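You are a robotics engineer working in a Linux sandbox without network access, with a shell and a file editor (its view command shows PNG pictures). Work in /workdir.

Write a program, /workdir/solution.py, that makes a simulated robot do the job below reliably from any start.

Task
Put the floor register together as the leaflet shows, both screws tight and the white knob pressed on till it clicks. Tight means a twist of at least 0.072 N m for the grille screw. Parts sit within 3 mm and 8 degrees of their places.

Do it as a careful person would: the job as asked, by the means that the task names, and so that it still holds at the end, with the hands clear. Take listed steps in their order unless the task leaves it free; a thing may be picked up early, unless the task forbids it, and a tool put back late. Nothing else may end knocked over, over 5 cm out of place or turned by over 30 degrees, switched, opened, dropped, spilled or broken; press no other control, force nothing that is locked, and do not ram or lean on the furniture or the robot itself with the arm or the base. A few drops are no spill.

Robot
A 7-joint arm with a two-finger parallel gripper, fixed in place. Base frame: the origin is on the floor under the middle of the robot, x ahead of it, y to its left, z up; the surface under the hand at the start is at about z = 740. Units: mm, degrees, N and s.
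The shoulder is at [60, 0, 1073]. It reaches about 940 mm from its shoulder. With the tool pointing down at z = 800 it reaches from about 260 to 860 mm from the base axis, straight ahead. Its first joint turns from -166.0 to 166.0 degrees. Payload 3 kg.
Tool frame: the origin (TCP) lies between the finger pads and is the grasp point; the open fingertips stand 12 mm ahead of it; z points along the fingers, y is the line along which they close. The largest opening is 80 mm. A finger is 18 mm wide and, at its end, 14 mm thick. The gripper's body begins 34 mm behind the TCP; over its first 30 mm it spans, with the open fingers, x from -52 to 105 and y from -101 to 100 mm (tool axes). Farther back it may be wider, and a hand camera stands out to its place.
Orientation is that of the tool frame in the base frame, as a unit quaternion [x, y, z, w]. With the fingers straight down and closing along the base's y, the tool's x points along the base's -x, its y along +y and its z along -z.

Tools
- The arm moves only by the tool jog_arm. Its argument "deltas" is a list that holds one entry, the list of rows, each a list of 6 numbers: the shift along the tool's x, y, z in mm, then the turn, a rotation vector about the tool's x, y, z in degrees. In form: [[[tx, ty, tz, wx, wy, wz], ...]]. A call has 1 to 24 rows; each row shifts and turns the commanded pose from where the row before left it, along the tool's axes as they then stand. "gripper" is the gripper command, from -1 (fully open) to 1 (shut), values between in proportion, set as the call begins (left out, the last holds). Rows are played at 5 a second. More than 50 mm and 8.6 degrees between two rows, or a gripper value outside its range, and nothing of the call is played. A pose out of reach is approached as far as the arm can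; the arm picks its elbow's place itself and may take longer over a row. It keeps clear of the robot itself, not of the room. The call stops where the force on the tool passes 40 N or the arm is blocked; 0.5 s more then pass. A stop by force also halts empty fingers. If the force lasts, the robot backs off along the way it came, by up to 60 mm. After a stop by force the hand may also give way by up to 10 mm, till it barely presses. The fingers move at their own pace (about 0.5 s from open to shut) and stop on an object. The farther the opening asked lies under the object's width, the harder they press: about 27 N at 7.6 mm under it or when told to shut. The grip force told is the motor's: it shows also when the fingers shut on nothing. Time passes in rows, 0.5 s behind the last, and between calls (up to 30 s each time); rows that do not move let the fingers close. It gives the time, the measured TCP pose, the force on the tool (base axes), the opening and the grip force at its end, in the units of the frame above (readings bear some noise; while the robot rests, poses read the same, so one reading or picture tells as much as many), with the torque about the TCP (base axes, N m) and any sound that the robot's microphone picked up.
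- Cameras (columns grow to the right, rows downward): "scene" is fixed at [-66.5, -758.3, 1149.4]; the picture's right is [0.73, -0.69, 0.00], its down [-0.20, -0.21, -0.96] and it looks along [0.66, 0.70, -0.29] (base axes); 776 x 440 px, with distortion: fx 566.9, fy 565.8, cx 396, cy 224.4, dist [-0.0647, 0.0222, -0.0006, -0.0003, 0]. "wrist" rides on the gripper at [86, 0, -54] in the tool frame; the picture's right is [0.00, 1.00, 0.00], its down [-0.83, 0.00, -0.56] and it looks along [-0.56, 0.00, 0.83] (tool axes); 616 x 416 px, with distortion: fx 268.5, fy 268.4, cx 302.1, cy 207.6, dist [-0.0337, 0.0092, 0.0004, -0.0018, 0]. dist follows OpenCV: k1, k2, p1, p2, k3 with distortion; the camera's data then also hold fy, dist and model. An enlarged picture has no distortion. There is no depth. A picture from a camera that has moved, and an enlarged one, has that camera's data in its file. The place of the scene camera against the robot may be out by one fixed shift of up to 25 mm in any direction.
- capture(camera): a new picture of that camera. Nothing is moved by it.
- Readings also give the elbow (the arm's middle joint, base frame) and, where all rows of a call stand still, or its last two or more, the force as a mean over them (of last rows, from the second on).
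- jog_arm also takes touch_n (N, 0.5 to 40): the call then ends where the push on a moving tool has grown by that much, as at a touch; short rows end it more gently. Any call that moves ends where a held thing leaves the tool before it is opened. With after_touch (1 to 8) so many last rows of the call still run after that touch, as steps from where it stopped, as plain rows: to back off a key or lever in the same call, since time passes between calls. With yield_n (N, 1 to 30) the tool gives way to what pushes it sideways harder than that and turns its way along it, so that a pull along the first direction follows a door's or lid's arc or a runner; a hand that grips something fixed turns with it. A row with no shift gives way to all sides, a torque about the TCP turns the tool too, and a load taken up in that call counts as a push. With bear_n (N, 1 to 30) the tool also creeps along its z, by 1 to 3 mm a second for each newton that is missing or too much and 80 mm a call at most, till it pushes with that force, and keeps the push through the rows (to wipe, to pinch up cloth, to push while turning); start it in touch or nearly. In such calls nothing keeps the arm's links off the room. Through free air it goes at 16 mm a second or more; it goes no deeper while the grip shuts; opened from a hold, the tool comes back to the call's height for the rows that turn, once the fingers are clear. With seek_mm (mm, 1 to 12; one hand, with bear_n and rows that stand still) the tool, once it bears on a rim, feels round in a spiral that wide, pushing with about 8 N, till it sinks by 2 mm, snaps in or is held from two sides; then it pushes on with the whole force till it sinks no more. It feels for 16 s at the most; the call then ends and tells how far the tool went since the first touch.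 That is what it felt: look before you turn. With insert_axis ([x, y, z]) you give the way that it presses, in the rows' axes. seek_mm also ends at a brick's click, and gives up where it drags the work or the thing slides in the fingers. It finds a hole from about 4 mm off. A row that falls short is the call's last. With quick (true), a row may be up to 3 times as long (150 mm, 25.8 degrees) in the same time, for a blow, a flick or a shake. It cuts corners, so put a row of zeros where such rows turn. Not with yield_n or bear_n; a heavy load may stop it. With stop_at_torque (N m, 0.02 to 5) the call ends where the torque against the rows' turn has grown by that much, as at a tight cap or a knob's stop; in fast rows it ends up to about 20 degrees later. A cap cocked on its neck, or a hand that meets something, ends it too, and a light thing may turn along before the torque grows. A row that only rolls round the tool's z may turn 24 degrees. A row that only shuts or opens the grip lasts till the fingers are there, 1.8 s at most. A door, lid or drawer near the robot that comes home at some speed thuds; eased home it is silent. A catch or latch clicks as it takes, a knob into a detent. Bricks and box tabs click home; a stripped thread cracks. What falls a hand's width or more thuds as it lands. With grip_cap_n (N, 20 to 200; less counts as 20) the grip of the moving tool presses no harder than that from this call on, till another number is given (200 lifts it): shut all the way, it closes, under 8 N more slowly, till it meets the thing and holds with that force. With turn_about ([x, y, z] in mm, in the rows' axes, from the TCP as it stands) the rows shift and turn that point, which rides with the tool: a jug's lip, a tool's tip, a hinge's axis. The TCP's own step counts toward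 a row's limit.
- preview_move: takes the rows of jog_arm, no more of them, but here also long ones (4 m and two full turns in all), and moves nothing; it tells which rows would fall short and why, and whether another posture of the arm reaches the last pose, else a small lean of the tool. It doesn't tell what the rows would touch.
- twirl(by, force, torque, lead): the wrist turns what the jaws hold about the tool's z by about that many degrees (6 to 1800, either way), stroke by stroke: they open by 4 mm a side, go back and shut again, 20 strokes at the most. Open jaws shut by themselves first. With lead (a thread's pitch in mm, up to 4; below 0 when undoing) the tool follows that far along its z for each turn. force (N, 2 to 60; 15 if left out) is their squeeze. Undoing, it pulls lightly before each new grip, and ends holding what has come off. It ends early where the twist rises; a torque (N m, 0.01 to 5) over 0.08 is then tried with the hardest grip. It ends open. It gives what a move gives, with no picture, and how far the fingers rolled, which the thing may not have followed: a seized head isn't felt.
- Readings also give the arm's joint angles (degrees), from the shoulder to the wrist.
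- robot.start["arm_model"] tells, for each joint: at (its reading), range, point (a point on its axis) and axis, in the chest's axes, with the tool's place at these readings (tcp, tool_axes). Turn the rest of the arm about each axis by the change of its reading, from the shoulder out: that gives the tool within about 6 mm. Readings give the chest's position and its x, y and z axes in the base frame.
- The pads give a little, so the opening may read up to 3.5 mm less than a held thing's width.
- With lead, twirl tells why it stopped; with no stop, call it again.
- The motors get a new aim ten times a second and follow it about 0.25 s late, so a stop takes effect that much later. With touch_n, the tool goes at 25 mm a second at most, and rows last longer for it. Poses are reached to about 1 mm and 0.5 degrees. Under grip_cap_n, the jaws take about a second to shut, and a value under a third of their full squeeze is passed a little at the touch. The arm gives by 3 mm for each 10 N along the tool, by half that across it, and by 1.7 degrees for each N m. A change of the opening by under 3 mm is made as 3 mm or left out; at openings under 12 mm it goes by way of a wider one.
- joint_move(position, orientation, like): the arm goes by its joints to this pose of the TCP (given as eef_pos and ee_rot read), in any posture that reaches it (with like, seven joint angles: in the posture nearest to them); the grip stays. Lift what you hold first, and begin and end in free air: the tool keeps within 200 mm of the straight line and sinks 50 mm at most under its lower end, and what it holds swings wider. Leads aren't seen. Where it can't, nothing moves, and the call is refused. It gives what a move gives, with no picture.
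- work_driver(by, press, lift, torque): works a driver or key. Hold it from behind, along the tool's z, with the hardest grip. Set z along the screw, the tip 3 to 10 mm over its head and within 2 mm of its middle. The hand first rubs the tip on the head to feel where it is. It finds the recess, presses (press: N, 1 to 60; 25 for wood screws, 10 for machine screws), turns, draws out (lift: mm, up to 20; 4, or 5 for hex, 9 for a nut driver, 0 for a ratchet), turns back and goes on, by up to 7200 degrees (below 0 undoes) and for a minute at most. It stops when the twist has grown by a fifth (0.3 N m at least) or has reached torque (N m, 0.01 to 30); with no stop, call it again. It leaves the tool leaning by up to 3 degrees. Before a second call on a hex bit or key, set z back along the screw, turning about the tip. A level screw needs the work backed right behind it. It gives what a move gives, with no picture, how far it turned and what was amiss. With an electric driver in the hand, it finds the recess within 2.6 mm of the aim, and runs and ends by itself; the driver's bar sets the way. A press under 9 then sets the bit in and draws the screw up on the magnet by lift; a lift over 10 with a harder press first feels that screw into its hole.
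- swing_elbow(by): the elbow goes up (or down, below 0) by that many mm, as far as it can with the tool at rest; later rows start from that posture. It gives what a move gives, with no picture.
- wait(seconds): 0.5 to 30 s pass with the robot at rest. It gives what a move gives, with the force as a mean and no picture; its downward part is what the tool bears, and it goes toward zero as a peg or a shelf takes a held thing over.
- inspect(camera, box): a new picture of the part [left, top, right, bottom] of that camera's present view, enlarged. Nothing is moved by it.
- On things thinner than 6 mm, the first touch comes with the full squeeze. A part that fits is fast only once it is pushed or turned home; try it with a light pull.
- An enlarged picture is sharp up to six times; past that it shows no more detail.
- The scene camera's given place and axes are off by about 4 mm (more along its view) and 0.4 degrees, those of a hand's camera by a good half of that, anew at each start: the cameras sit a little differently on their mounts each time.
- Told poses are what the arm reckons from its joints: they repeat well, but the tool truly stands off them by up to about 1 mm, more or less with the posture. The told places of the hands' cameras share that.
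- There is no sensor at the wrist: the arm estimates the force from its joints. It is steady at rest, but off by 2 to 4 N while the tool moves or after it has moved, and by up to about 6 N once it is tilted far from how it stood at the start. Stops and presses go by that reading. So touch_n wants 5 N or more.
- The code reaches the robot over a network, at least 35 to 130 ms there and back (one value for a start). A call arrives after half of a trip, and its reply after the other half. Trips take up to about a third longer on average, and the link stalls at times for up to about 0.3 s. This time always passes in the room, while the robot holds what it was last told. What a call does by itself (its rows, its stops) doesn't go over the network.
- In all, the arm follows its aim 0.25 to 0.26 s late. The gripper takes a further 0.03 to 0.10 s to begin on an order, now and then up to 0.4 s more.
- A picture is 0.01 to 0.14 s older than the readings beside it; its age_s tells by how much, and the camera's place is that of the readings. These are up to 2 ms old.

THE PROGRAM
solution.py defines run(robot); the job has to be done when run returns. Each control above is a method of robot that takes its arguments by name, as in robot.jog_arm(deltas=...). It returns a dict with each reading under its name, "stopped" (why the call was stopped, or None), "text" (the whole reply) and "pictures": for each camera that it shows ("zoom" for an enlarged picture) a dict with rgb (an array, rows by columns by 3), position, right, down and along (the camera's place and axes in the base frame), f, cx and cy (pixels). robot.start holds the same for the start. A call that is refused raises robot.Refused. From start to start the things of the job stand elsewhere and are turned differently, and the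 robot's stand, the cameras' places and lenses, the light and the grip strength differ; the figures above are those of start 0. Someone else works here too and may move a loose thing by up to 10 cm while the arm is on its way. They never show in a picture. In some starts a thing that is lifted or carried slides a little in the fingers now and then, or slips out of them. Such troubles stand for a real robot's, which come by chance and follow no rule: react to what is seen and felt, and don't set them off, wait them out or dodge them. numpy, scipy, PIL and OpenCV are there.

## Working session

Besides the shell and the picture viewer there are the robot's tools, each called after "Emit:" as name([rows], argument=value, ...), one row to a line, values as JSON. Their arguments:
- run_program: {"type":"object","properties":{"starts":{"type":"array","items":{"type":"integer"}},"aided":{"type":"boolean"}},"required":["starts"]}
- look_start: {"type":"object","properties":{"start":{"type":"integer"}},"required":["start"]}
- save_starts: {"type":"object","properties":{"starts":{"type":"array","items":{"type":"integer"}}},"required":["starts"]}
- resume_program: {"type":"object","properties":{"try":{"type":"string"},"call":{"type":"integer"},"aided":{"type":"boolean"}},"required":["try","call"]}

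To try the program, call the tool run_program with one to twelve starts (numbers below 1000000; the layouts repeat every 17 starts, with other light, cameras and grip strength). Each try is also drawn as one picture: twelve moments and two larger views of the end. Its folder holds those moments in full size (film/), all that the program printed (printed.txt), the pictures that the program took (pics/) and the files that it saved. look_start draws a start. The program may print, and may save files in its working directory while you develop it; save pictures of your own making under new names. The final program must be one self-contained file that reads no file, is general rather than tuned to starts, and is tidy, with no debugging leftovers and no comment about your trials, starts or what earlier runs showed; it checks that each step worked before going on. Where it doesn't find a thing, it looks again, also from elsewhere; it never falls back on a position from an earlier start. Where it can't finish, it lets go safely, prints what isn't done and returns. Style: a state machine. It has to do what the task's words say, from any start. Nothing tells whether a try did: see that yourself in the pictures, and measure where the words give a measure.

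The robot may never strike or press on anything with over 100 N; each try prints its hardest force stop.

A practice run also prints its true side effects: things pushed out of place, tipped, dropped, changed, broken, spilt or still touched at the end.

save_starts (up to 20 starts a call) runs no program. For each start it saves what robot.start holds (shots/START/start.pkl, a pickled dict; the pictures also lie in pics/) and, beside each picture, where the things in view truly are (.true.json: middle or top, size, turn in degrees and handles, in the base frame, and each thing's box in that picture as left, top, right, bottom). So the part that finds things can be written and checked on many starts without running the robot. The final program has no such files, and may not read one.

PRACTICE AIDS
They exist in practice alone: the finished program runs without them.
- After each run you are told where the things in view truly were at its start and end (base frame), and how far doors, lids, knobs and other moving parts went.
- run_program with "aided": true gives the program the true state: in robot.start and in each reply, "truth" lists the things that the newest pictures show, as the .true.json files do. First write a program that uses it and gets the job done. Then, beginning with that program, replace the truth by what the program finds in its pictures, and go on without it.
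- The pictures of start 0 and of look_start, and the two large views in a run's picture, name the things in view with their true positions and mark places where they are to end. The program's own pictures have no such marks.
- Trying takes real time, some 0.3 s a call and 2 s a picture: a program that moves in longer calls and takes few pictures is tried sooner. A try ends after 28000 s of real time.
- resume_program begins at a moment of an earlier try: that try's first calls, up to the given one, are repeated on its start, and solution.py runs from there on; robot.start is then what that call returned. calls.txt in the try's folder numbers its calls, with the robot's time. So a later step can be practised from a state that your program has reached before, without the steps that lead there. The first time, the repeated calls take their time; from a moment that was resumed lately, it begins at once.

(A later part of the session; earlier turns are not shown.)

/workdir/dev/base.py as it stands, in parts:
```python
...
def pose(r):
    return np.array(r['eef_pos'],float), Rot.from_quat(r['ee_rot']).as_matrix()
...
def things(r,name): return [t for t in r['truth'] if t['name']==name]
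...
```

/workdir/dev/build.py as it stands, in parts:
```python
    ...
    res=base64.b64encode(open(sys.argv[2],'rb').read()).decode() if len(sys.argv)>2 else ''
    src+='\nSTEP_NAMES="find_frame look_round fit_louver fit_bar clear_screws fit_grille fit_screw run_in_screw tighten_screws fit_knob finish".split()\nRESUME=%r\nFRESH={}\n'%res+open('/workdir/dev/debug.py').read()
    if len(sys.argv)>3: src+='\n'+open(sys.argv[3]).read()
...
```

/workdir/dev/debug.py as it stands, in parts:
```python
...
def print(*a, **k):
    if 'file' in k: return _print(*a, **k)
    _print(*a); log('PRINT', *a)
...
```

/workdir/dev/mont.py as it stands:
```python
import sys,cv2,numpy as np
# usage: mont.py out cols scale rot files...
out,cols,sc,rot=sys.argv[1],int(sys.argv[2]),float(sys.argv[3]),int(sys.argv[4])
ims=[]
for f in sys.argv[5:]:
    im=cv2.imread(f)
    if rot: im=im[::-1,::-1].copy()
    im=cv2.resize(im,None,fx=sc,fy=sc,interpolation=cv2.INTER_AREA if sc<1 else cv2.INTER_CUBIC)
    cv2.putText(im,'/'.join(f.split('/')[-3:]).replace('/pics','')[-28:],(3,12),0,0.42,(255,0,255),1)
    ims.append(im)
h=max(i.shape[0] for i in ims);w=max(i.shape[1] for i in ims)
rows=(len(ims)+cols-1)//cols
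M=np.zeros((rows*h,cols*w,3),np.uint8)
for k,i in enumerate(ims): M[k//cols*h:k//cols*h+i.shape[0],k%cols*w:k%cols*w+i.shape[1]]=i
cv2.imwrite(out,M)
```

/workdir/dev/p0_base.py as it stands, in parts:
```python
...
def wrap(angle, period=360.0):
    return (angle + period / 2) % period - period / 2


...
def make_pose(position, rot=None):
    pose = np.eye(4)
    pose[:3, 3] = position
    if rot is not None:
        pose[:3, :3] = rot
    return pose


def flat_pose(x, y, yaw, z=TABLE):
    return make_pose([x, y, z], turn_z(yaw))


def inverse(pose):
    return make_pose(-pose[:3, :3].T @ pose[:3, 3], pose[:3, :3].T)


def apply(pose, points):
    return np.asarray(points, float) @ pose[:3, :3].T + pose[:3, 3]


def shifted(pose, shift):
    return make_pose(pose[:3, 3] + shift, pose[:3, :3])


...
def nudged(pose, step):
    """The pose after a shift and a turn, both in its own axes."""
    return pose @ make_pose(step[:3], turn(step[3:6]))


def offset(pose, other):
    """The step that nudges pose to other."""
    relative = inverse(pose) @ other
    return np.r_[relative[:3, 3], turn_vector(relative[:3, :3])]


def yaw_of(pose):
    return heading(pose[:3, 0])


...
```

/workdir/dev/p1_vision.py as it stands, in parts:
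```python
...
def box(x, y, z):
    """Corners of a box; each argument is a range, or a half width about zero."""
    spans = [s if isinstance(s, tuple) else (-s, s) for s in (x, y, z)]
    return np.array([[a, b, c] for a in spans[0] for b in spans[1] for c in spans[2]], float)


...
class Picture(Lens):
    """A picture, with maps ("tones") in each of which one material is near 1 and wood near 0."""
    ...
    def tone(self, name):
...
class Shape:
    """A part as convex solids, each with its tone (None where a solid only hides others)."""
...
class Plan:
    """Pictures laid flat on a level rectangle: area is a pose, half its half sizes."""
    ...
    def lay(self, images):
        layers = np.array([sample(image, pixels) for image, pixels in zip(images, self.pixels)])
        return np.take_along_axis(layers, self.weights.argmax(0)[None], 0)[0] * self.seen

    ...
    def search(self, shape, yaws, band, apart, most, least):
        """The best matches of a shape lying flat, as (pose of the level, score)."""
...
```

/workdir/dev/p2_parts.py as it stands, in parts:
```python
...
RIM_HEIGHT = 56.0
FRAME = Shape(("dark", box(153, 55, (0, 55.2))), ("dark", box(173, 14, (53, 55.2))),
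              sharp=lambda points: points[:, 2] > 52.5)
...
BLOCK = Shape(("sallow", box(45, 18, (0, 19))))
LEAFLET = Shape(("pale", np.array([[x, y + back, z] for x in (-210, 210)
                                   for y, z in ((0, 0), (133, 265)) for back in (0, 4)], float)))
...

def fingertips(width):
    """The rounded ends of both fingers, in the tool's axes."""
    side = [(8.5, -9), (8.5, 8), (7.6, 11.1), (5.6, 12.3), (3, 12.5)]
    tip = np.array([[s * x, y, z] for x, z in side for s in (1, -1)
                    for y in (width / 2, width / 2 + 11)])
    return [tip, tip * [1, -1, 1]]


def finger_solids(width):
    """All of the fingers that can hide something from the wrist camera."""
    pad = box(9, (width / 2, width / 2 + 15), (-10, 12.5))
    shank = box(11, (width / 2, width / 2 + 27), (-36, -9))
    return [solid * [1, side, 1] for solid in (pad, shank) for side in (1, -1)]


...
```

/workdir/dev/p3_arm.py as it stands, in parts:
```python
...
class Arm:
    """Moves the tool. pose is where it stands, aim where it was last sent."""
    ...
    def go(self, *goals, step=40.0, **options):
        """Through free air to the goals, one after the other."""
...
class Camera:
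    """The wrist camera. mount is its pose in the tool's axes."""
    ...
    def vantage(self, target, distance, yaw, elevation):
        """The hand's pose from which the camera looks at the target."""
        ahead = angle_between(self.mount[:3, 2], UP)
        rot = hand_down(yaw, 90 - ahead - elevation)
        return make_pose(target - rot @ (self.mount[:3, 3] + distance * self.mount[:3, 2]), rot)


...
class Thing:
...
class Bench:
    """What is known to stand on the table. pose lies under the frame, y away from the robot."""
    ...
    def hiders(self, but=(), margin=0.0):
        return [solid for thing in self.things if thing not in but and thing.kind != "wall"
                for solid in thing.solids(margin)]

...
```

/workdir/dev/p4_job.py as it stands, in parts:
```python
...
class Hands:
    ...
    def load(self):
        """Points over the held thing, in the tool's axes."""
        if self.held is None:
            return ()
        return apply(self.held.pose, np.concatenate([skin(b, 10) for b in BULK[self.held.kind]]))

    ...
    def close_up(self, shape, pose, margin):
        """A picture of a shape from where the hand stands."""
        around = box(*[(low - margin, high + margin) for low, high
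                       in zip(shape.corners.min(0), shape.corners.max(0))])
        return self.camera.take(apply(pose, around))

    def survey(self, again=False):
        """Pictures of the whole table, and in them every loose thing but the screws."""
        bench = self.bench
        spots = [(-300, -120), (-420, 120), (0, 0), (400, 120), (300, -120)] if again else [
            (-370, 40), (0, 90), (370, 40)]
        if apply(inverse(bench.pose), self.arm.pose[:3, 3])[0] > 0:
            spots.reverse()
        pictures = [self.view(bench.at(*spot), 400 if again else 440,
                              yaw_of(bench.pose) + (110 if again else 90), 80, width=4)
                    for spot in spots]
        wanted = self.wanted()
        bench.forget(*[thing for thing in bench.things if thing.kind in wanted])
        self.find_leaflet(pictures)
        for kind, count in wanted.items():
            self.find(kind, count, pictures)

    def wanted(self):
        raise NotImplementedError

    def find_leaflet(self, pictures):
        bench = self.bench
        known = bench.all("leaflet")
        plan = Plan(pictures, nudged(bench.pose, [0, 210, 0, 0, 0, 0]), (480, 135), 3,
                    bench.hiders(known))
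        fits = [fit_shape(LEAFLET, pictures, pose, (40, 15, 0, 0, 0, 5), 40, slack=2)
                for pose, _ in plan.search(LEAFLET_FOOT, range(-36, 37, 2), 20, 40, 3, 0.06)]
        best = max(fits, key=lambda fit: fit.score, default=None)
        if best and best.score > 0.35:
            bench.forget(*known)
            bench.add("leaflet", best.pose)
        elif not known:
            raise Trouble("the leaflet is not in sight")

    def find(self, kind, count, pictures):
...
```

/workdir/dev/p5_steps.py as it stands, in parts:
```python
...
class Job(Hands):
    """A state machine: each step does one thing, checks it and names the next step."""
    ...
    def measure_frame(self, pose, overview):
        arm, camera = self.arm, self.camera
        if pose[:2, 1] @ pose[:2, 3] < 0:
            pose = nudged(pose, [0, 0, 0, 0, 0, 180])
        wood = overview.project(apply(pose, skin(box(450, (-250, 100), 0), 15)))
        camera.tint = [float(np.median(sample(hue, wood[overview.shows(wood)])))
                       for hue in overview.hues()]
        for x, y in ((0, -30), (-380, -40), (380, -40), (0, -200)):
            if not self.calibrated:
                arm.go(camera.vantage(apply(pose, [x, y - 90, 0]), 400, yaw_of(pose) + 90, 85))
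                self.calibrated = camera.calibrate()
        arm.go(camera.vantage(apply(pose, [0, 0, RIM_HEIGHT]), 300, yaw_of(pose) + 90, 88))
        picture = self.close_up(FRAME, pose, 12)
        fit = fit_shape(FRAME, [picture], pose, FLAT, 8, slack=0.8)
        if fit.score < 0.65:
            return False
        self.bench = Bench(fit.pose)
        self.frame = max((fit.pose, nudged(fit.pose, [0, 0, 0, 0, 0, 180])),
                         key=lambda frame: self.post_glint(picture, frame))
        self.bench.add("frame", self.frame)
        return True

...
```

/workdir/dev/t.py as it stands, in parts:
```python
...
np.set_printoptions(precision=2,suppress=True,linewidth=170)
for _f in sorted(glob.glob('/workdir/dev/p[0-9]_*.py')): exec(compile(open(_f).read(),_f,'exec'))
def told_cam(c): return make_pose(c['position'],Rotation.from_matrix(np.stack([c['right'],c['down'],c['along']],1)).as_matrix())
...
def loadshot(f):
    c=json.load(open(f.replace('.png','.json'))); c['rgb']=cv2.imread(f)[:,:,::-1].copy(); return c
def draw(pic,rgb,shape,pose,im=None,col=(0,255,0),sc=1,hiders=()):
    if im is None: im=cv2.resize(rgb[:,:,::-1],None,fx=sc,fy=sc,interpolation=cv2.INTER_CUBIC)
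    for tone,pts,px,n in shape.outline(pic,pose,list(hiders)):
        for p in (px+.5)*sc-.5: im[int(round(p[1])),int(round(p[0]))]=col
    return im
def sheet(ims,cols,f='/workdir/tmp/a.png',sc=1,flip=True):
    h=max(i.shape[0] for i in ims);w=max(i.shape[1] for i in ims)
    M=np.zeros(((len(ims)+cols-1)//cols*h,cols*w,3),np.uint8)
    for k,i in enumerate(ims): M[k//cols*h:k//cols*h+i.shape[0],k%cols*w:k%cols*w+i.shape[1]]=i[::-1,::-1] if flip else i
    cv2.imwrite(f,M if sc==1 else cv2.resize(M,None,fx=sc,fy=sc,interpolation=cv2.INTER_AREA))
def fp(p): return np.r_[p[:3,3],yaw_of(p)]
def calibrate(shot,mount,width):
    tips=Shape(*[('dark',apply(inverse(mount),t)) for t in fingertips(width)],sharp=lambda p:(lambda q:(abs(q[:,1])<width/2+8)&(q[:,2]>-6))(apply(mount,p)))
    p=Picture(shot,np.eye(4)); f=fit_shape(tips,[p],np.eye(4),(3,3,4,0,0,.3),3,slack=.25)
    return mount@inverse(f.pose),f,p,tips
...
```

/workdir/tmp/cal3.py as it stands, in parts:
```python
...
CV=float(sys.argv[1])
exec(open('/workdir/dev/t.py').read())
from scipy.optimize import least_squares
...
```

```bash
cd /workdir; cat runs/021_start1/log.txt | head -20; ls runs/021_start1; python3 dev/mont.py tmp/a.png 3 0.85 1 $(ls runs/021_start1/pics/*.png | tail -6)
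```

```text
[0 0s] STEP find_frame
[4 5s]   fit#1 FRAME find_frame d [-0.25 -4.28  0.    0.    0.    0.15] score 0.90 n 103 at [544.28  50.75 740.  ] 90.1
[7 8s]   fit#2 ? calibrate d [ 0.11  2.88  4.04  0.    0.   -0.15] score 0.22 n 107 at [0.11 2.88 4.04] -0.1
[10 12s]   fit#3 ? calibrate d [-0.4   1.28 -1.4   0.    0.   -0.12] score 0.81 n 113 at [-0.4   1.28 -1.4 ] -0.1
[13 17s]   fit#4 FRAME measure_frame d [-0.46 -0.47  0.    0.    0.   -0.15] score 0.74 n 442 at [543.8   51.21 740.  ] -90.0
[13 17s] STEP look_round
[22 30s]   fit#5 LEAFLET find_leaflet d [ 38.33 -14.97   0.     0.     0.     6.39] score 0.19 n 221 at [843.83  96.9  740.  ] -83.6
[22 30s]   fit#6 LEAFLET find_leaflet d [-68.99 -69.38   0.     0.     0.    -4.5 ] score 0.25 n 324 at [789.42   9.22 740.  ] -94.5
[22 30s]   fit#7 LEAFLET find_leaflet d [-4.31 -7.91  0.    0.    0.    0.48] score 0.13 n 231 at [850.89  49.55 740.  ] -89.5
[22 30s] TROUBLE look_round the leaflet is not in sight
[22 30s] Traceback (most recent call last):
  File "solution.py", line 1240, in run
    else: _run(robot)
          ~~~~^^^^^^^
  File "solution.py", line 1141, in run
    step = step()
  File "solution.py", line 1219, in step
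    try: return f(job)
                ~^^^^^
  File "solution.py", line 1011, in look_round
calls.txt
film
film.png
fit001_FRAME.jpg
fit002_?.jpg
fit003_?.jpg
fit004_FRAME.jpg
log.txt
pics
printed.txt
solution.py
state0.pkl
state13.pkl
```

View /workdir/tmp/a.png

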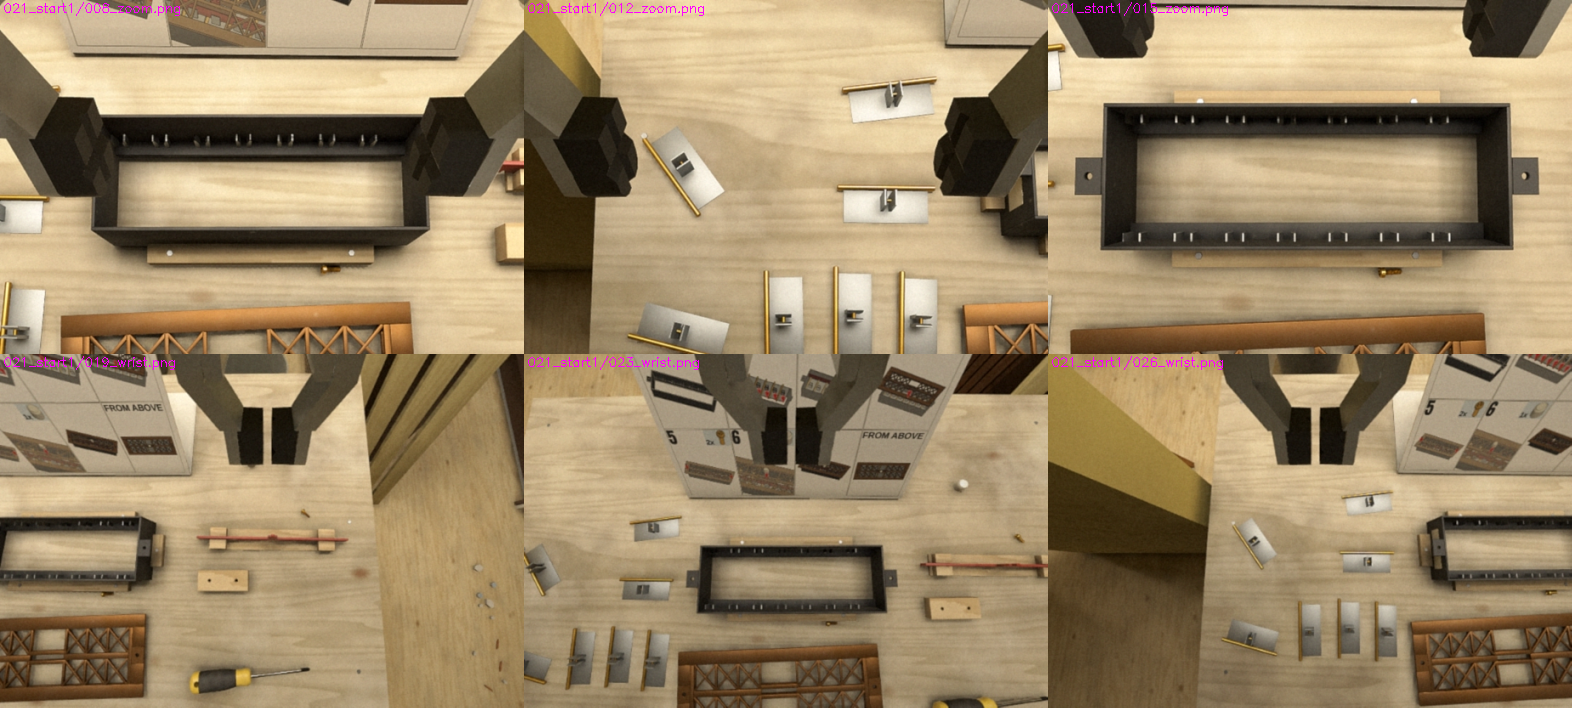

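```bash
cd /workdir; cat > dev/ed.py <<'E'
import glob
def rep(old,new,count=1):
    hits=[f for f in sorted(glob.glob('/workdir/dev/p[0-9]_*.py'))+['/workdir/dev/debug.py'] if old in open(f).read()]
    assert len(hits)==1,(len(hits),old[:80])
    s=open(hits[0]).read(); assert count==0 or s.count(old)==count,(s.count(old),old[:80])
    open(hits[0],'w').write(s.replace(old,new))
def between(start,end,new):
    hits=[f for f in sorted(glob.glob('/workdir/dev/p[0-9]_*.py')) if start in open(f).read()]
    assert len(hits)==1,(len(hits),start)
    s=open(hits[0]).read(); i=s.index(start); j=s.index(end,i+1) if end else len(s)
    open(hits[0],'w').write(s[:i]+new+s[j:])
E
python3 - <<'E'
import sys; sys.path.insert(0,'/workdir/dev')
from ed import *
between('LEAFLET = Shape(','\n\n\ndef fingertips','''LEAFLET = Shape(("pale", np.array([[x, y, z] for x in (-210, 210)
                                   for y, z in ((0, 0), (133, 265), (193, 0))], float)))
LEAFLET_FOOT = Shape(("pale", box(210, (3, 17), 0)), ("sallow", box(210, (-20, -4), 0)))''')
rep('plan.search(LEAFLET_FOOT, range(-36, 37, 2), 20, 40, 3, 0.06)','plan.search(LEAFLET_FOOT, range(-36, 37, 1), 14, 50, 5, 0.03)')
rep('(-370, 40), (0, 90), (370, 40)]','(-370, -30), (0, 20), (370, -30)]')
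rep('(110 if again else 90), 80, width=4)','(110 if again else 90), 85, width=4)')
between('        for x, y in ((0, -30), (-380','        picture = self.close_up(FRAME, pose, 12)','''        above = camera.vantage(apply(pose, [0, 0, RIM_HEIGHT]), 300, yaw_of(pose) + 90, 88)
        for x, y in ((0, 0), (-380, -150), (380, -150), (-300, -250), (300, -250)):
            if not self.calibrated:
                arm.go(shifted(above, pose[:3, :3] @ [x, y, 0]))
                self.calibrated = camera.calibrate()
        arm.go(above)
''')
E
cat >> dev/t.py <<'E'
NOM=make_pose([86,0,-54],np.array([[0,1,0],[-.8273,0,-.5618],[-.5618,0,.8273]]).T)
def state(f):
    S=pickle.load(open(f,'rb')); job=Job.__new__(Job); vars(job).update(S['st'])
    job.bench=Bench(S['bench'][0]); job.bench.things=[Thing(*t) for t in S['bench'][1]]; job.held=S['held'] and Thing(*S['held'])
    job.arm=Arm.__new__(Arm); job.arm.aim=job.arm.pose=S['aim']; job.arm.shoulder=S['shoulder']; job.arm.width=30
    job.camera=Camera.__new__(Camera); vars(job.camera).update(S['cam']); return job
def pic(job,f,w):
    c=loadshot(f); hand=told_cam(c)@inverse(NOM); return Picture(c,hand@job.camera.mount,job.camera.tint,[apply(hand,q) for q in finger_solids(w)])
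def show(job): print([(t.kind,*apply(inverse(job.bench.pose),t.place)[:2].round().astype(int).tolist(),round(wrap(yaw_of(t.pose)-yaw_of(job.bench.pose)))) for t in job.bench.things[2:]])
_fit=fit_shape
def verbose():
    global fit_shape
    def fit_shape(shape,pictures,guess,*a,**k):
        f=_fit(shape,pictures,guess,*a,**k); print('  fit',next((k for k,v in globals().items() if v is shape),'?'),offset(guess,f.pose),round(f.score,2),f.count,fp(f.pose)); return f
E
cat > tmp/l.py <<'E'
exec(open('/workdir/dev/t.py').read())
job=state('runs/021_start1/state13.pkl'); verbose()
P=[pic(job,f,4) for f in sorted(glob.glob('runs/021_start1/pics/*wrist.png'))[-3:]]
job.find_leaflet(P)
for k,c in job.wanted().items(): job.find(k,c,P)
show(job)
E
python3 tmp/l.py
```

```text
  fit LEAFLET [-16.76   0.73   0.     0.     0.    -3.3 ] 0.16 249 [ 778.84 -136.03  740.    -94.3 ]
  fit LEAFLET [-35.47  -7.34   0.     0.     0.     1.2 ] 0.29 298 [781.33   6.04 740.   -91.8 ]
  fit LEAFLET [24.01  0.84  0.    0.    0.    0.02] 0.16 255 [ 779.56 -122.77  740.    -94.98]
  fit LEAFLET [ 4.57 -0.29  0.    0.    0.   -0.08] 0.23 339 [ 737.49   73.84  740.   -103.07]
  fit LEAFLET [ 29.09 -24.49   0.     0.     0.    16.79] 0.26 281 [787.87  84.58 740.   -90.21]Traceback (most recent call last):
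  File "/workdir/tmp/l.py", line 4, in <module>
    job.find_leaflet(P)
    ~~~~~~~~~~~~~~~~^^^
  File "/workdir/dev/p4_job.py", line 134, in find_leaflet
    raise Trouble("the leaflet is not in sight")
Trouble: the leaflet is not in sight
```

```bash
cd /workdir; cat > tmp/l.py <<'E'
exec(open('/workdir/dev/t.py').read())
job=state('runs/021_start1/state13.pkl'); verbose()
fs=sorted(glob.glob('runs/021_start1/pics/*wrist.png'))[-3:]
P=[pic(job,f,4) for f in fs]; bench=job.bench
plan = Plan(P, nudged(bench.pose, [0, 210, 0, 0, 0, 0]), (480, 135), 3, bench.hiders())
T=plan.lay([p.tone('pale') for p in P]); print(job.camera.tint)
g=lambda T:np.dstack([np.clip(80+T*150,0,255).astype(np.uint8)]*3)
tr=flat_pose(795-96.5,43+1.7,-91); print(fit_shape(LEAFLET,P,tr,(40,15,0,0,0,5),20,slack=2))
sheet([cv2.resize(g(T)[:,::-1],None,fx=1.9,fy=1.9)]+[draw(p,g(p.tone('pale')),LEAFLET,tr) for p in P],2,sc=1.2)
E
python3 tmp/l.py
```

```text
[0.1264040172100067, 0.24919883906841278]
  fit LEAFLET [0.31 3.77 0.   0.   0.   0.44] 0.82 355 [702.27  44.33 740.   -90.56]
Fit(pose=array([[ -0.01,   1.  ,   0.  , 702.27],
       [ -1.  ,  -0.01,   0.  ,  44.33],
       [  0.  ,   0.  ,   1.  , 740.  ],
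       [  0.  ,   0.  ,   0.  ,   1.  ]]), score=0.819718309859155, count=355)
```

View /workdir/tmp/a.png

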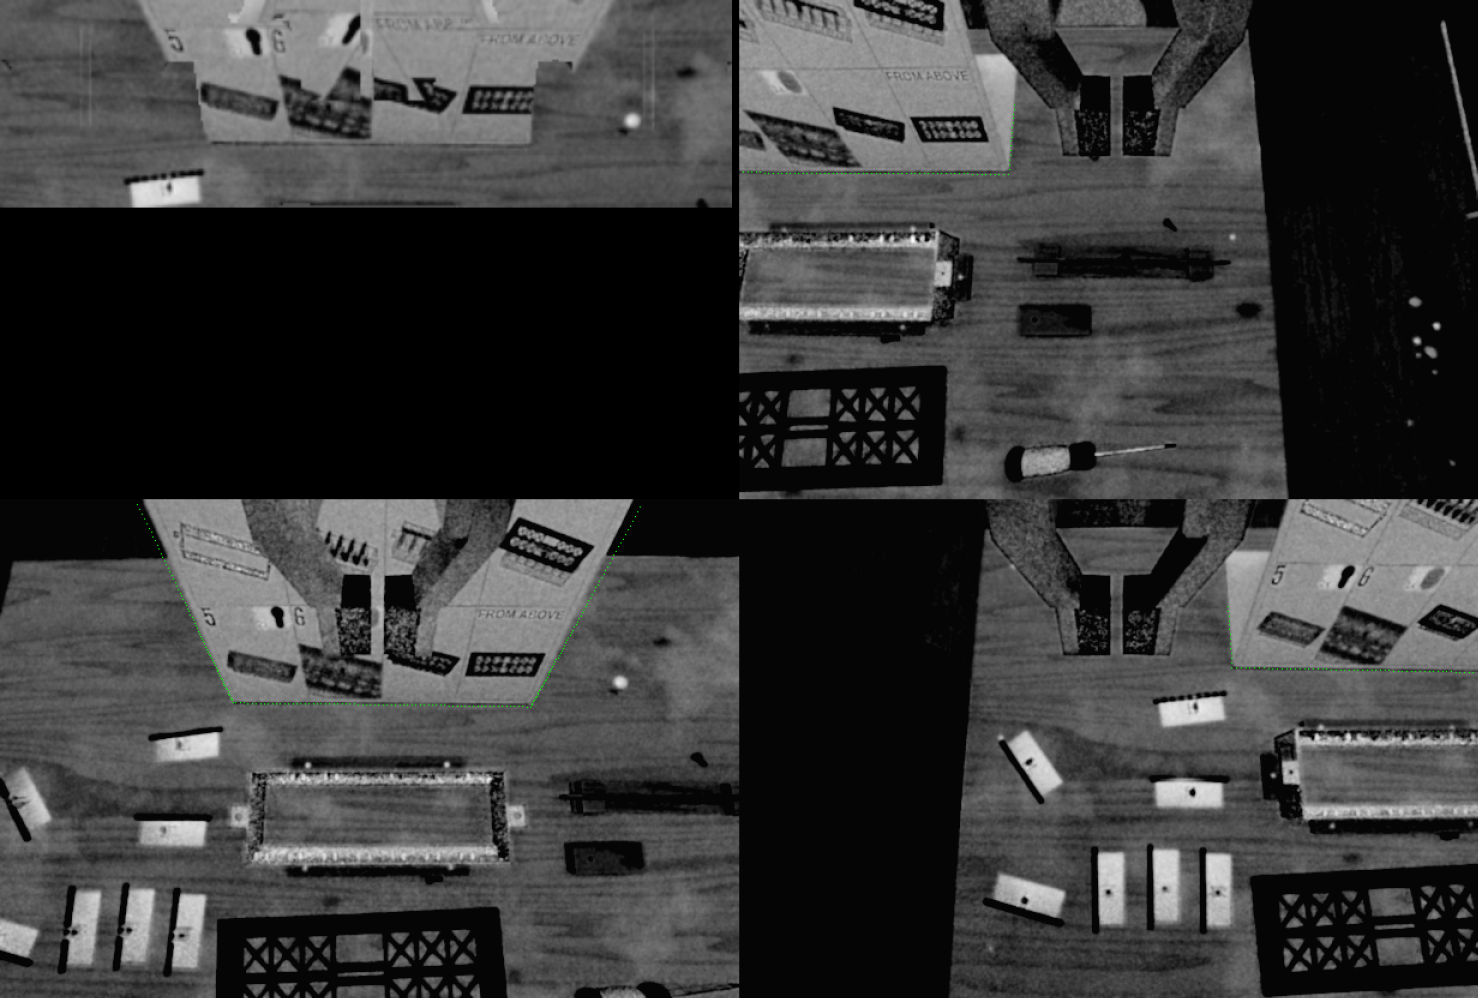

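```bash
cd /workdir && ls dev && wc -l dev/p*.py && cat dev/p0_base.py dev/p1_vision.py
```

```text
base.py
build.py
debug.py
ed.py
mont.py
p0_base.py
p1_vision.py
p2_parts.py
p3_arm.py
p4_job.py
p5_steps.py
p9_run.py
t.py
tools.py
  118 dev/p0_base.py
  278 dev/p1_vision.py
   93 dev/p2_parts.py
  236 dev/p3_arm.py
  214 dev/p4_job.py
  196 dev/p5_steps.py
    7 dev/p9_run.py
 1142 total
"""Assembles a floor register: louvers, tie bar, grille, two screws and the slide knob.

All lengths are mm and all angles degrees. Poses are 4x4 matrices; a part's pose has its origin
under the part's middle and x along the register's length.
"""
import functools
import math
from typing import NamedTuple

import cv2
import numpy as np
from scipy.spatial.transform import Rotation

TABLE = 740.0
UP = np.array([0.0, 0.0, 1.0])


class Trouble(Exception):
    """A step went wrong in a way that a fresh look may mend."""


class GiveUp(Exception):
    """The job cannot be finished."""


# ---------------------------------------------------------------- geometry

def unit(v):
    v = np.asarray(v, float)
    return v / np.maximum(np.linalg.norm(v, axis=-1, keepdims=True), 1e-9)


def wrap(angle, period=360.0):
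    return (angle + period / 2) % period - period / 2


def turn(vector):
    """Rotation matrix of a rotation vector."""
    return cv2.Rodrigues(np.radians(np.asarray(vector, float)))[0]


def turn_vector(rot):
    return Rotation.from_matrix(rot).as_rotvec(degrees=True)


def turn_z(angle):
    return turn([0, 0, angle])


def turn_onto(a, b):
    """The shortest rotation that takes direction a to direction b."""
    a, b = unit(a), unit(b)
    axis = np.cross(a, b)
    if np.linalg.norm(axis) < 1e-8:
        axis = np.cross(a, [0.6, 0.8, 0.0])
    return turn(unit(axis) * angle_between(a, b))


def angle_between(a, b):
    return math.degrees(math.acos(np.clip(unit(a) @ unit(b), -1, 1)))


def heading(v):
    return math.degrees(math.atan2(v[1], v[0]))


def make_pose(position, rot=None):
    pose = np.eye(4)
    pose[:3, 3] = position
    if rot is not None:
        pose[:3, :3] = rot
    return pose


def flat_pose(x, y, yaw, z=TABLE):
    return make_pose([x, y, z], turn_z(yaw))


def inverse(pose):
    return make_pose(-pose[:3, :3].T @ pose[:3, 3], pose[:3, :3].T)


def apply(pose, points):
    return np.asarray(points, float) @ pose[:3, :3].T + pose[:3, 3]


def shifted(pose, shift):
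    return make_pose(pose[:3, 3] + shift, pose[:3, :3])


def raised(pose, height):
    return shifted(pose, height * UP)


def nudged(pose, step):
    """The pose after a shift and a turn, both in its own axes."""
    return pose @ make_pose(step[:3], turn(step[3:6]))


def offset(pose, other):
    """The step that nudges pose to other."""
    relative = inverse(pose) @ other
    return np.r_[relative[:3, 3], turn_vector(relative[:3, :3])]


def yaw_of(pose):
    return heading(pose[:3, 0])


def hand_down(yaw, tilt=0.0, roll=0.0):
    """Fingers down, the camera looking toward yaw; tilt lifts the fingers that way."""
    return turn_z(yaw) @ turn([0, -tilt, 0]) @ turn([roll, 0, 0]) @ np.diag([-1.0, 1.0, -1.0])


def hand_yaw(pose):
    """The hand's yaw, unwrapped as the last joint reaches it."""
    middle = heading(pose[:3, 3]) + 45
    return middle + wrap(heading(pose[:3, 1]) - 90 - middle)


# ---------------------------------------------------------------- seeing

def box(x, y, z):
    """Corners of a box; each argument is a range, or a half width about zero."""
    spans = [s if isinstance(s, tuple) else (-s, s) for s in (x, y, z)]
    return np.array([[a, b, c] for a in spans[0] for b in spans[1] for c in spans[2]], float)


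def drum(axis, profile, middle=(0, 0, 0), sides=24):
    """Corners of a round convex solid along an axis (0 to 2), from (place, radius) pairs."""
    angles = np.linspace(0, 2 * np.pi, sides, endpoint=False)
    rings = [np.stack([np.full(sides, float(at)), r * np.cos(angles), r * np.sin(angles)], 1)
             for at, r in profile]
    return np.roll(np.concatenate(rings), axis, 1) + middle


def sample(image, pixels):
    pixels = np.asarray(pixels, np.float32)
    grid = pixels.reshape(len(pixels), -1, 2)
    return cv2.remap(image, grid, None, cv2.INTER_LINEAR,
                     borderMode=cv2.BORDER_REPLICATE).reshape(pixels.shape[:-1])


def depth_in(polygon, pixels):
    """How far pixels lie inside a convex polygon; below zero outside."""
    sides = unit(np.roll(polygon, -1, 0) - polygon)
    away = pixels[:, None] - polygon
    return (sides[:, 0] * away[..., 1] - sides[:, 1] * away[..., 0]).min(1)


class Lens:
    """A camera at a pose whose axes are right, down and along."""

    def __init__(self, shot, pose):
        self.pose = pose
        self.focal = np.array([shot["f"], shot.get("fy", shot["f"])], float)
        self.centre = np.array([shot["cx"], shot["cy"]], float) - 0.5
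        self.bend = np.array(shot.get("dist", np.zeros(5)), float)
        self.size = np.array(shot["rgb"].shape[1::-1])

    @property
    def eye(self):
        return self.pose[:3, 3]

    def bent(self, flat):
        k1, k2, p1, p2, k3 = self.bend
        x, y = flat[..., 0], flat[..., 1]
        r2 = np.minimum(x * x + y * y, 4.0)
        swell = 1 + r2 * (k1 + r2 * (k2 + r2 * k3))
        return np.stack([x * swell + 2 * p1 * x * y + p2 * (r2 + 2 * x * x),
                         y * swell + 2 * p2 * x * y + p1 * (r2 + 2 * y * y)], -1)

    def flatten(self, points):
        local = apply(inverse(self.pose), points)
        return local[..., :2] / np.maximum(local[..., 2:], 1.0)

    def project(self, points):
        return self.bent(self.flatten(points)) * self.focal + self.centre

    def ray(self, pixel):
        seen = flat = (np.asarray(pixel, float) - self.centre) / self.focal
        for _ in range(5):
            flat = flat + seen - self.bent(flat)
        return unit(self.pose[:3, :3] @ np.r_[flat, 1.0])

    def on_level(self, pixel, z):
        ray = self.ray(pixel)
        return self.eye + ray * (z - self.eye[2]) / ray[2]

    def shows(self, pixels, margin=3):
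        return np.all((pixels > margin) & (pixels < self.size - 1 - margin), -1)

    def pixels_per_mm(self, point):
        return self.focal[0] / max(apply(inverse(self.pose), point)[2], 20.0)


class Picture(Lens):
    """A picture, with maps ("tones") in each of which one material is near 1 and wood near 0."""

    TONES = {"copper": (4.0, 0.0), "red": (1.8, -1.3), "brass": (-2.2, 2.0),
             "pale": (-1.5, -4.5), "sallow": (1.5, 4.5)}

    def __init__(self, shot, pose, tint=(0.0, 0.0), hiders=()):
        super().__init__(shot, pose)
        self.logs = np.log(cv2.GaussianBlur(shot["rgb"].astype(np.float32), (0, 0), 0.7) + 6)
        self.tint = tint
        self.hiders = list(hiders)
        self.tones = {}

    def hues(self):
        return self.logs[..., 0] - self.logs[..., 1], self.logs[..., 1] - self.logs[..., 2]

    def tone(self, name):
        if name not in self.tones:
            if name == "dark":
                light = np.exp(self.logs).mean(2)
                level = np.maximum(1.2 * (1 - light / np.percentile(light, 80)), -0.4)
            else:
                level = sum(weight * (hue - base) for weight, hue, base
                            in zip(self.TONES[name], self.hues(), self.tint))
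                level = np.clip(level, -0.2 if name != "pale" else -0.5, 1.2)
            self.tones[name] = level.astype(np.float32)
        return self.tones[name]

    def hull(self, points):
        flat = self.flatten(points)
        order = cv2.convexHull(flat.astype(np.float32), returnPoints=False)[:, 0]
        return flat[order], order

    def hidden(self, points, solids, margin):
        """Which points fall within so many pixels of the solids' images."""
        flat = self.flatten(points)
        hidden = np.zeros(len(flat), bool)
        for solid in solids:
            hidden |= depth_in(self.hull(solid)[0], flat) > -margin / self.focal[0]
        return hidden

    def free_mask(self, hiders):
        mask = np.ones(self.size[::-1], np.float32)
        for solid in self.hiders + list(hiders):
            ring = solid[self.hull(solid)[1]]
            corners = self.project(np.linspace(ring, np.roll(ring, -1, 0), 6, axis=1))
            cv2.fillPoly(mask, [np.clip(corners, -9000, 9000).reshape(-1, 2).astype(np.int32)], 0.0)
        return mask


class Shape:
    """A part as convex solids, each with its tone (None where a solid only hides others)."""

    def __init__(self, *solids, sharp=None):
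        self.solids = solids
        self.sharp = sharp
        self.corners = np.concatenate([corners for _, corners in solids])
        self.middle = (self.corners.min(0) + self.corners.max(0)) / 2

    def placed(self, pose):
        return [apply(pose, corners) for _, corners in self.solids]

    def outline(self, picture, pose, hiders):
        """Per tone: points of the visible outline (part's axes), their pixels and normals."""
        placed = self.placed(pose)
        for index, (tone, corners) in enumerate(self.solids):
            if tone is None:
                continue
            ring = corners[picture.hull(placed[index])[1]]
            ring = np.r_[ring, ring[:1]]
            lengths = np.linalg.norm(np.diff(picture.flatten(apply(pose, ring)), axis=0), axis=1)
            run = np.r_[0, np.cumsum(np.minimum(lengths * picture.focal[0], 1500))]
            marks = np.arange(1.0, run[-1] - 0.3, max(3.0, run[-1] / 400))
            if len(marks) < 4:
                continue
            points, ahead = (np.stack([np.interp(at, run, ring[:, k]) for k in range(3)], 1)
                             for at in (marks, marks + 0.2))
            world = apply(pose, points)
            pixels = picture.project(world)
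            along = unit(picture.project(apply(pose, ahead)) - pixels)
            keep = picture.shows(pixels) & ~picture.hidden(world, picture.hiders + hiders, 3)
            keep &= ~picture.hidden(world, placed[:index] + placed[index + 1:], 1)
            if self.sharp:
                keep &= self.sharp(points)
            if keep.any():
                yield tone, points[keep], pixels[keep], along[keep, ::-1] * [1, -1]


def find_edges(tone, pixels, normals, reach, blur):
    """Along each normal: where the tone falls most, and by how much."""
    pitch = max(0.5, blur / 2)
    span = int(math.ceil(reach / pitch))
    steps = np.arange(-span - 4, span + 5) * pitch
    levels = sample(tone, pixels[:, None] + steps[:, None] * normals[:, None])
    falls = (levels[:, 1:-5] + levels[:, 2:-4] - levels[:, 4:-2] - levels[:, 5:-1]) / 2
    steps = steps[3:-3]
    best = 1 + np.argmax((falls * (1 - 0.4 * (steps / steps[-1]) ** 2))[:, 1:-1], 1)
    before, peak, after = (falls[np.arange(len(falls)), best + k] for k in (-1, 0, 1))
    nudge = np.clip((after - before) / np.maximum(2 * (2 * peak - before - after), 1e-6), -1, 1)
    return steps[best] + nudge * pitch, peak


class Fit(NamedTuple):
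    pose: np.ndarray
    score: float
    count: int


def fit_shape(shape, pictures, guess, spread, reach, hiders=(), slack=0.4):
    """Moves a shape until its outline lies on the pictures' edges.

    spread tells how far each of the six coordinates may be off the guess (0: not at all), reach
    how far the edges are sought. The score is the share of the outline that meets an edge.
    """
    spread = np.array(spread, float)
    free = np.flatnonzero(spread)
    step = np.zeros(6)
    met = np.zeros(0)
    for share in (1, 1, 0.6, 0.4, 0.25, 0.15, 0, 0):
        pose = nudged(guess, step)
        probes = [nudged(guess, step + 0.01 * np.eye(6)[k]) for k in free]
        rows = []
        for picture in pictures:
            scale = picture.pixels_per_mm(apply(pose, shape.middle))
            close = max(1.0, slack * scale)
            near = max(2 * close, share * reach * scale)
            for tone, points, pixels, normals in shape.outline(picture, pose, list(hiders)):
                gaps, falls = find_edges(picture.tone(tone), pixels, normals, near,
                                         max(near / 6, min(close, 2.0)))
                slopes = [((picture.project(apply(probe, points)) - pixels) * normals).sum(1) * 100
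                          for probe in probes]
                rows.append(np.column_stack([gaps / close, falls, np.full(len(gaps), near / close)]
                                            + [slope / close for slope in slopes]))
        if not rows:
            return Fit(guess, 0.0, 0)
        rows = np.concatenate(rows)
        gaps, falls, near, slopes = rows[:, 0], rows[:, 1], rows[:, 2], rows[:, 3:]
        trust = np.clip(falls / 0.3 - 0.2, 0, 1) * 200 / max(len(gaps), 50)
        change = np.zeros(len(free))
        for width in (0.6, 0.4, 0.25, 0.25):
            weights = trust / (1 + ((gaps - slopes @ change) / (near * width)) ** 2) ** 2
            stiff = spread[free] ** -2
            change = np.linalg.solve((slopes.T * weights) @ slopes + np.diag(stiff),
                                     slopes.T @ (weights * gaps) - stiff * step[free])
        step[free] += change
        met = (np.abs(gaps - slopes @ change) < 1) & (falls > 0.12)
    return Fit(nudged(guess, step), float(met.mean()), len(met))


class Plan:
    """Pictures laid flat on a level rectangle: area is a pose, half its half sizes."""

    def __init__(self, pictures, area, half, pitch, hiders=()):
        self.pictures, self.area, self.pitch = pictures, area, pitch
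        axes = [np.arange(-h, h + pitch / 2, pitch) for h in half]
        self.grid = apply(area, np.stack(np.meshgrid(*axes, [0.0]), -1)[:, :, 0])
        self.pixels = [picture.project(self.grid) for picture in pictures]
        self.weights = np.array([
            (sample(picture.free_mask(hiders), pixels) > 0.99) * picture.shows(pixels, 1)
            * unit(picture.eye - self.grid)[..., 2] ** 4 * picture.pixels_per_mm(area[:3, 3])
            for picture, pixels in zip(pictures, self.pixels)])
        self.seen = self.weights.max(0) > 0

    def lay(self, images):
        layers = np.array([sample(image, pixels) for image, pixels in zip(images, self.pixels)])
        return np.take_along_axis(layers, self.weights.argmax(0)[None], 0)[0] * self.seen

    def stencil(self, solids, yaw, band):
        """A kernel that gives the mean inside the solids less the mean in a band round them."""
        flats = [(corners @ turn_z(yaw).T)[:, :2] / self.pitch for corners in solids]
        half = (np.abs(np.concatenate(flats)).max(0) + band / self.pitch).astype(int) + 2
        inside = np.zeros(2 * half[::-1] + 1, np.uint8)
        for flat in flats:
            cv2.fillConvexPoly(inside, cv2.convexHull(((flat + half) * 8).astype(np.int32)), 1,
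                               shift=3)
        gap = cv2.distanceTransform(1 - inside, cv2.DIST_L2, 3) * self.pitch
        around = (gap > self.pitch) & (gap <= self.pitch + band)
        return (inside / inside.sum() - around / around.sum()).astype(np.float32)

    def search(self, shape, yaws, band, apart, most, least):
        """The best matches of a shape lying flat, as (pose of the level, score)."""
        names = sorted({tone for tone, _ in shape.solids if tone})
        tones = {name: np.clip(self.lay([p.tone(name) for p in self.pictures]), -0.3, 1)
                 for name in names}
        best = np.full(self.seen.shape, -1.0, np.float32)
        best_yaw = np.zeros(self.seen.shape)
        for yaw in yaws:
            score = np.min([
                cv2.filter2D(tones[name], -1, borderType=cv2.BORDER_CONSTANT, kernel=self.stencil(
                    [corners for tone, corners in shape.solids if tone == name], yaw, band))
                for name in names], 0)
            best_yaw[score > best] = yaw
            best = np.maximum(best, score)
        matches = []
        while len(matches) < most and best.max() > least:
            row, column = np.unravel_index(best.argmax(), best.shape)
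            pose = flat_pose(*self.grid[row, column, :2], yaw_of(self.area) + best_yaw[row, column])
            matches.append((pose, float(best[row, column])))
            cv2.circle(best, (int(column), int(row)), int(apart / self.pitch), -1.0, -1)
        return matches
```

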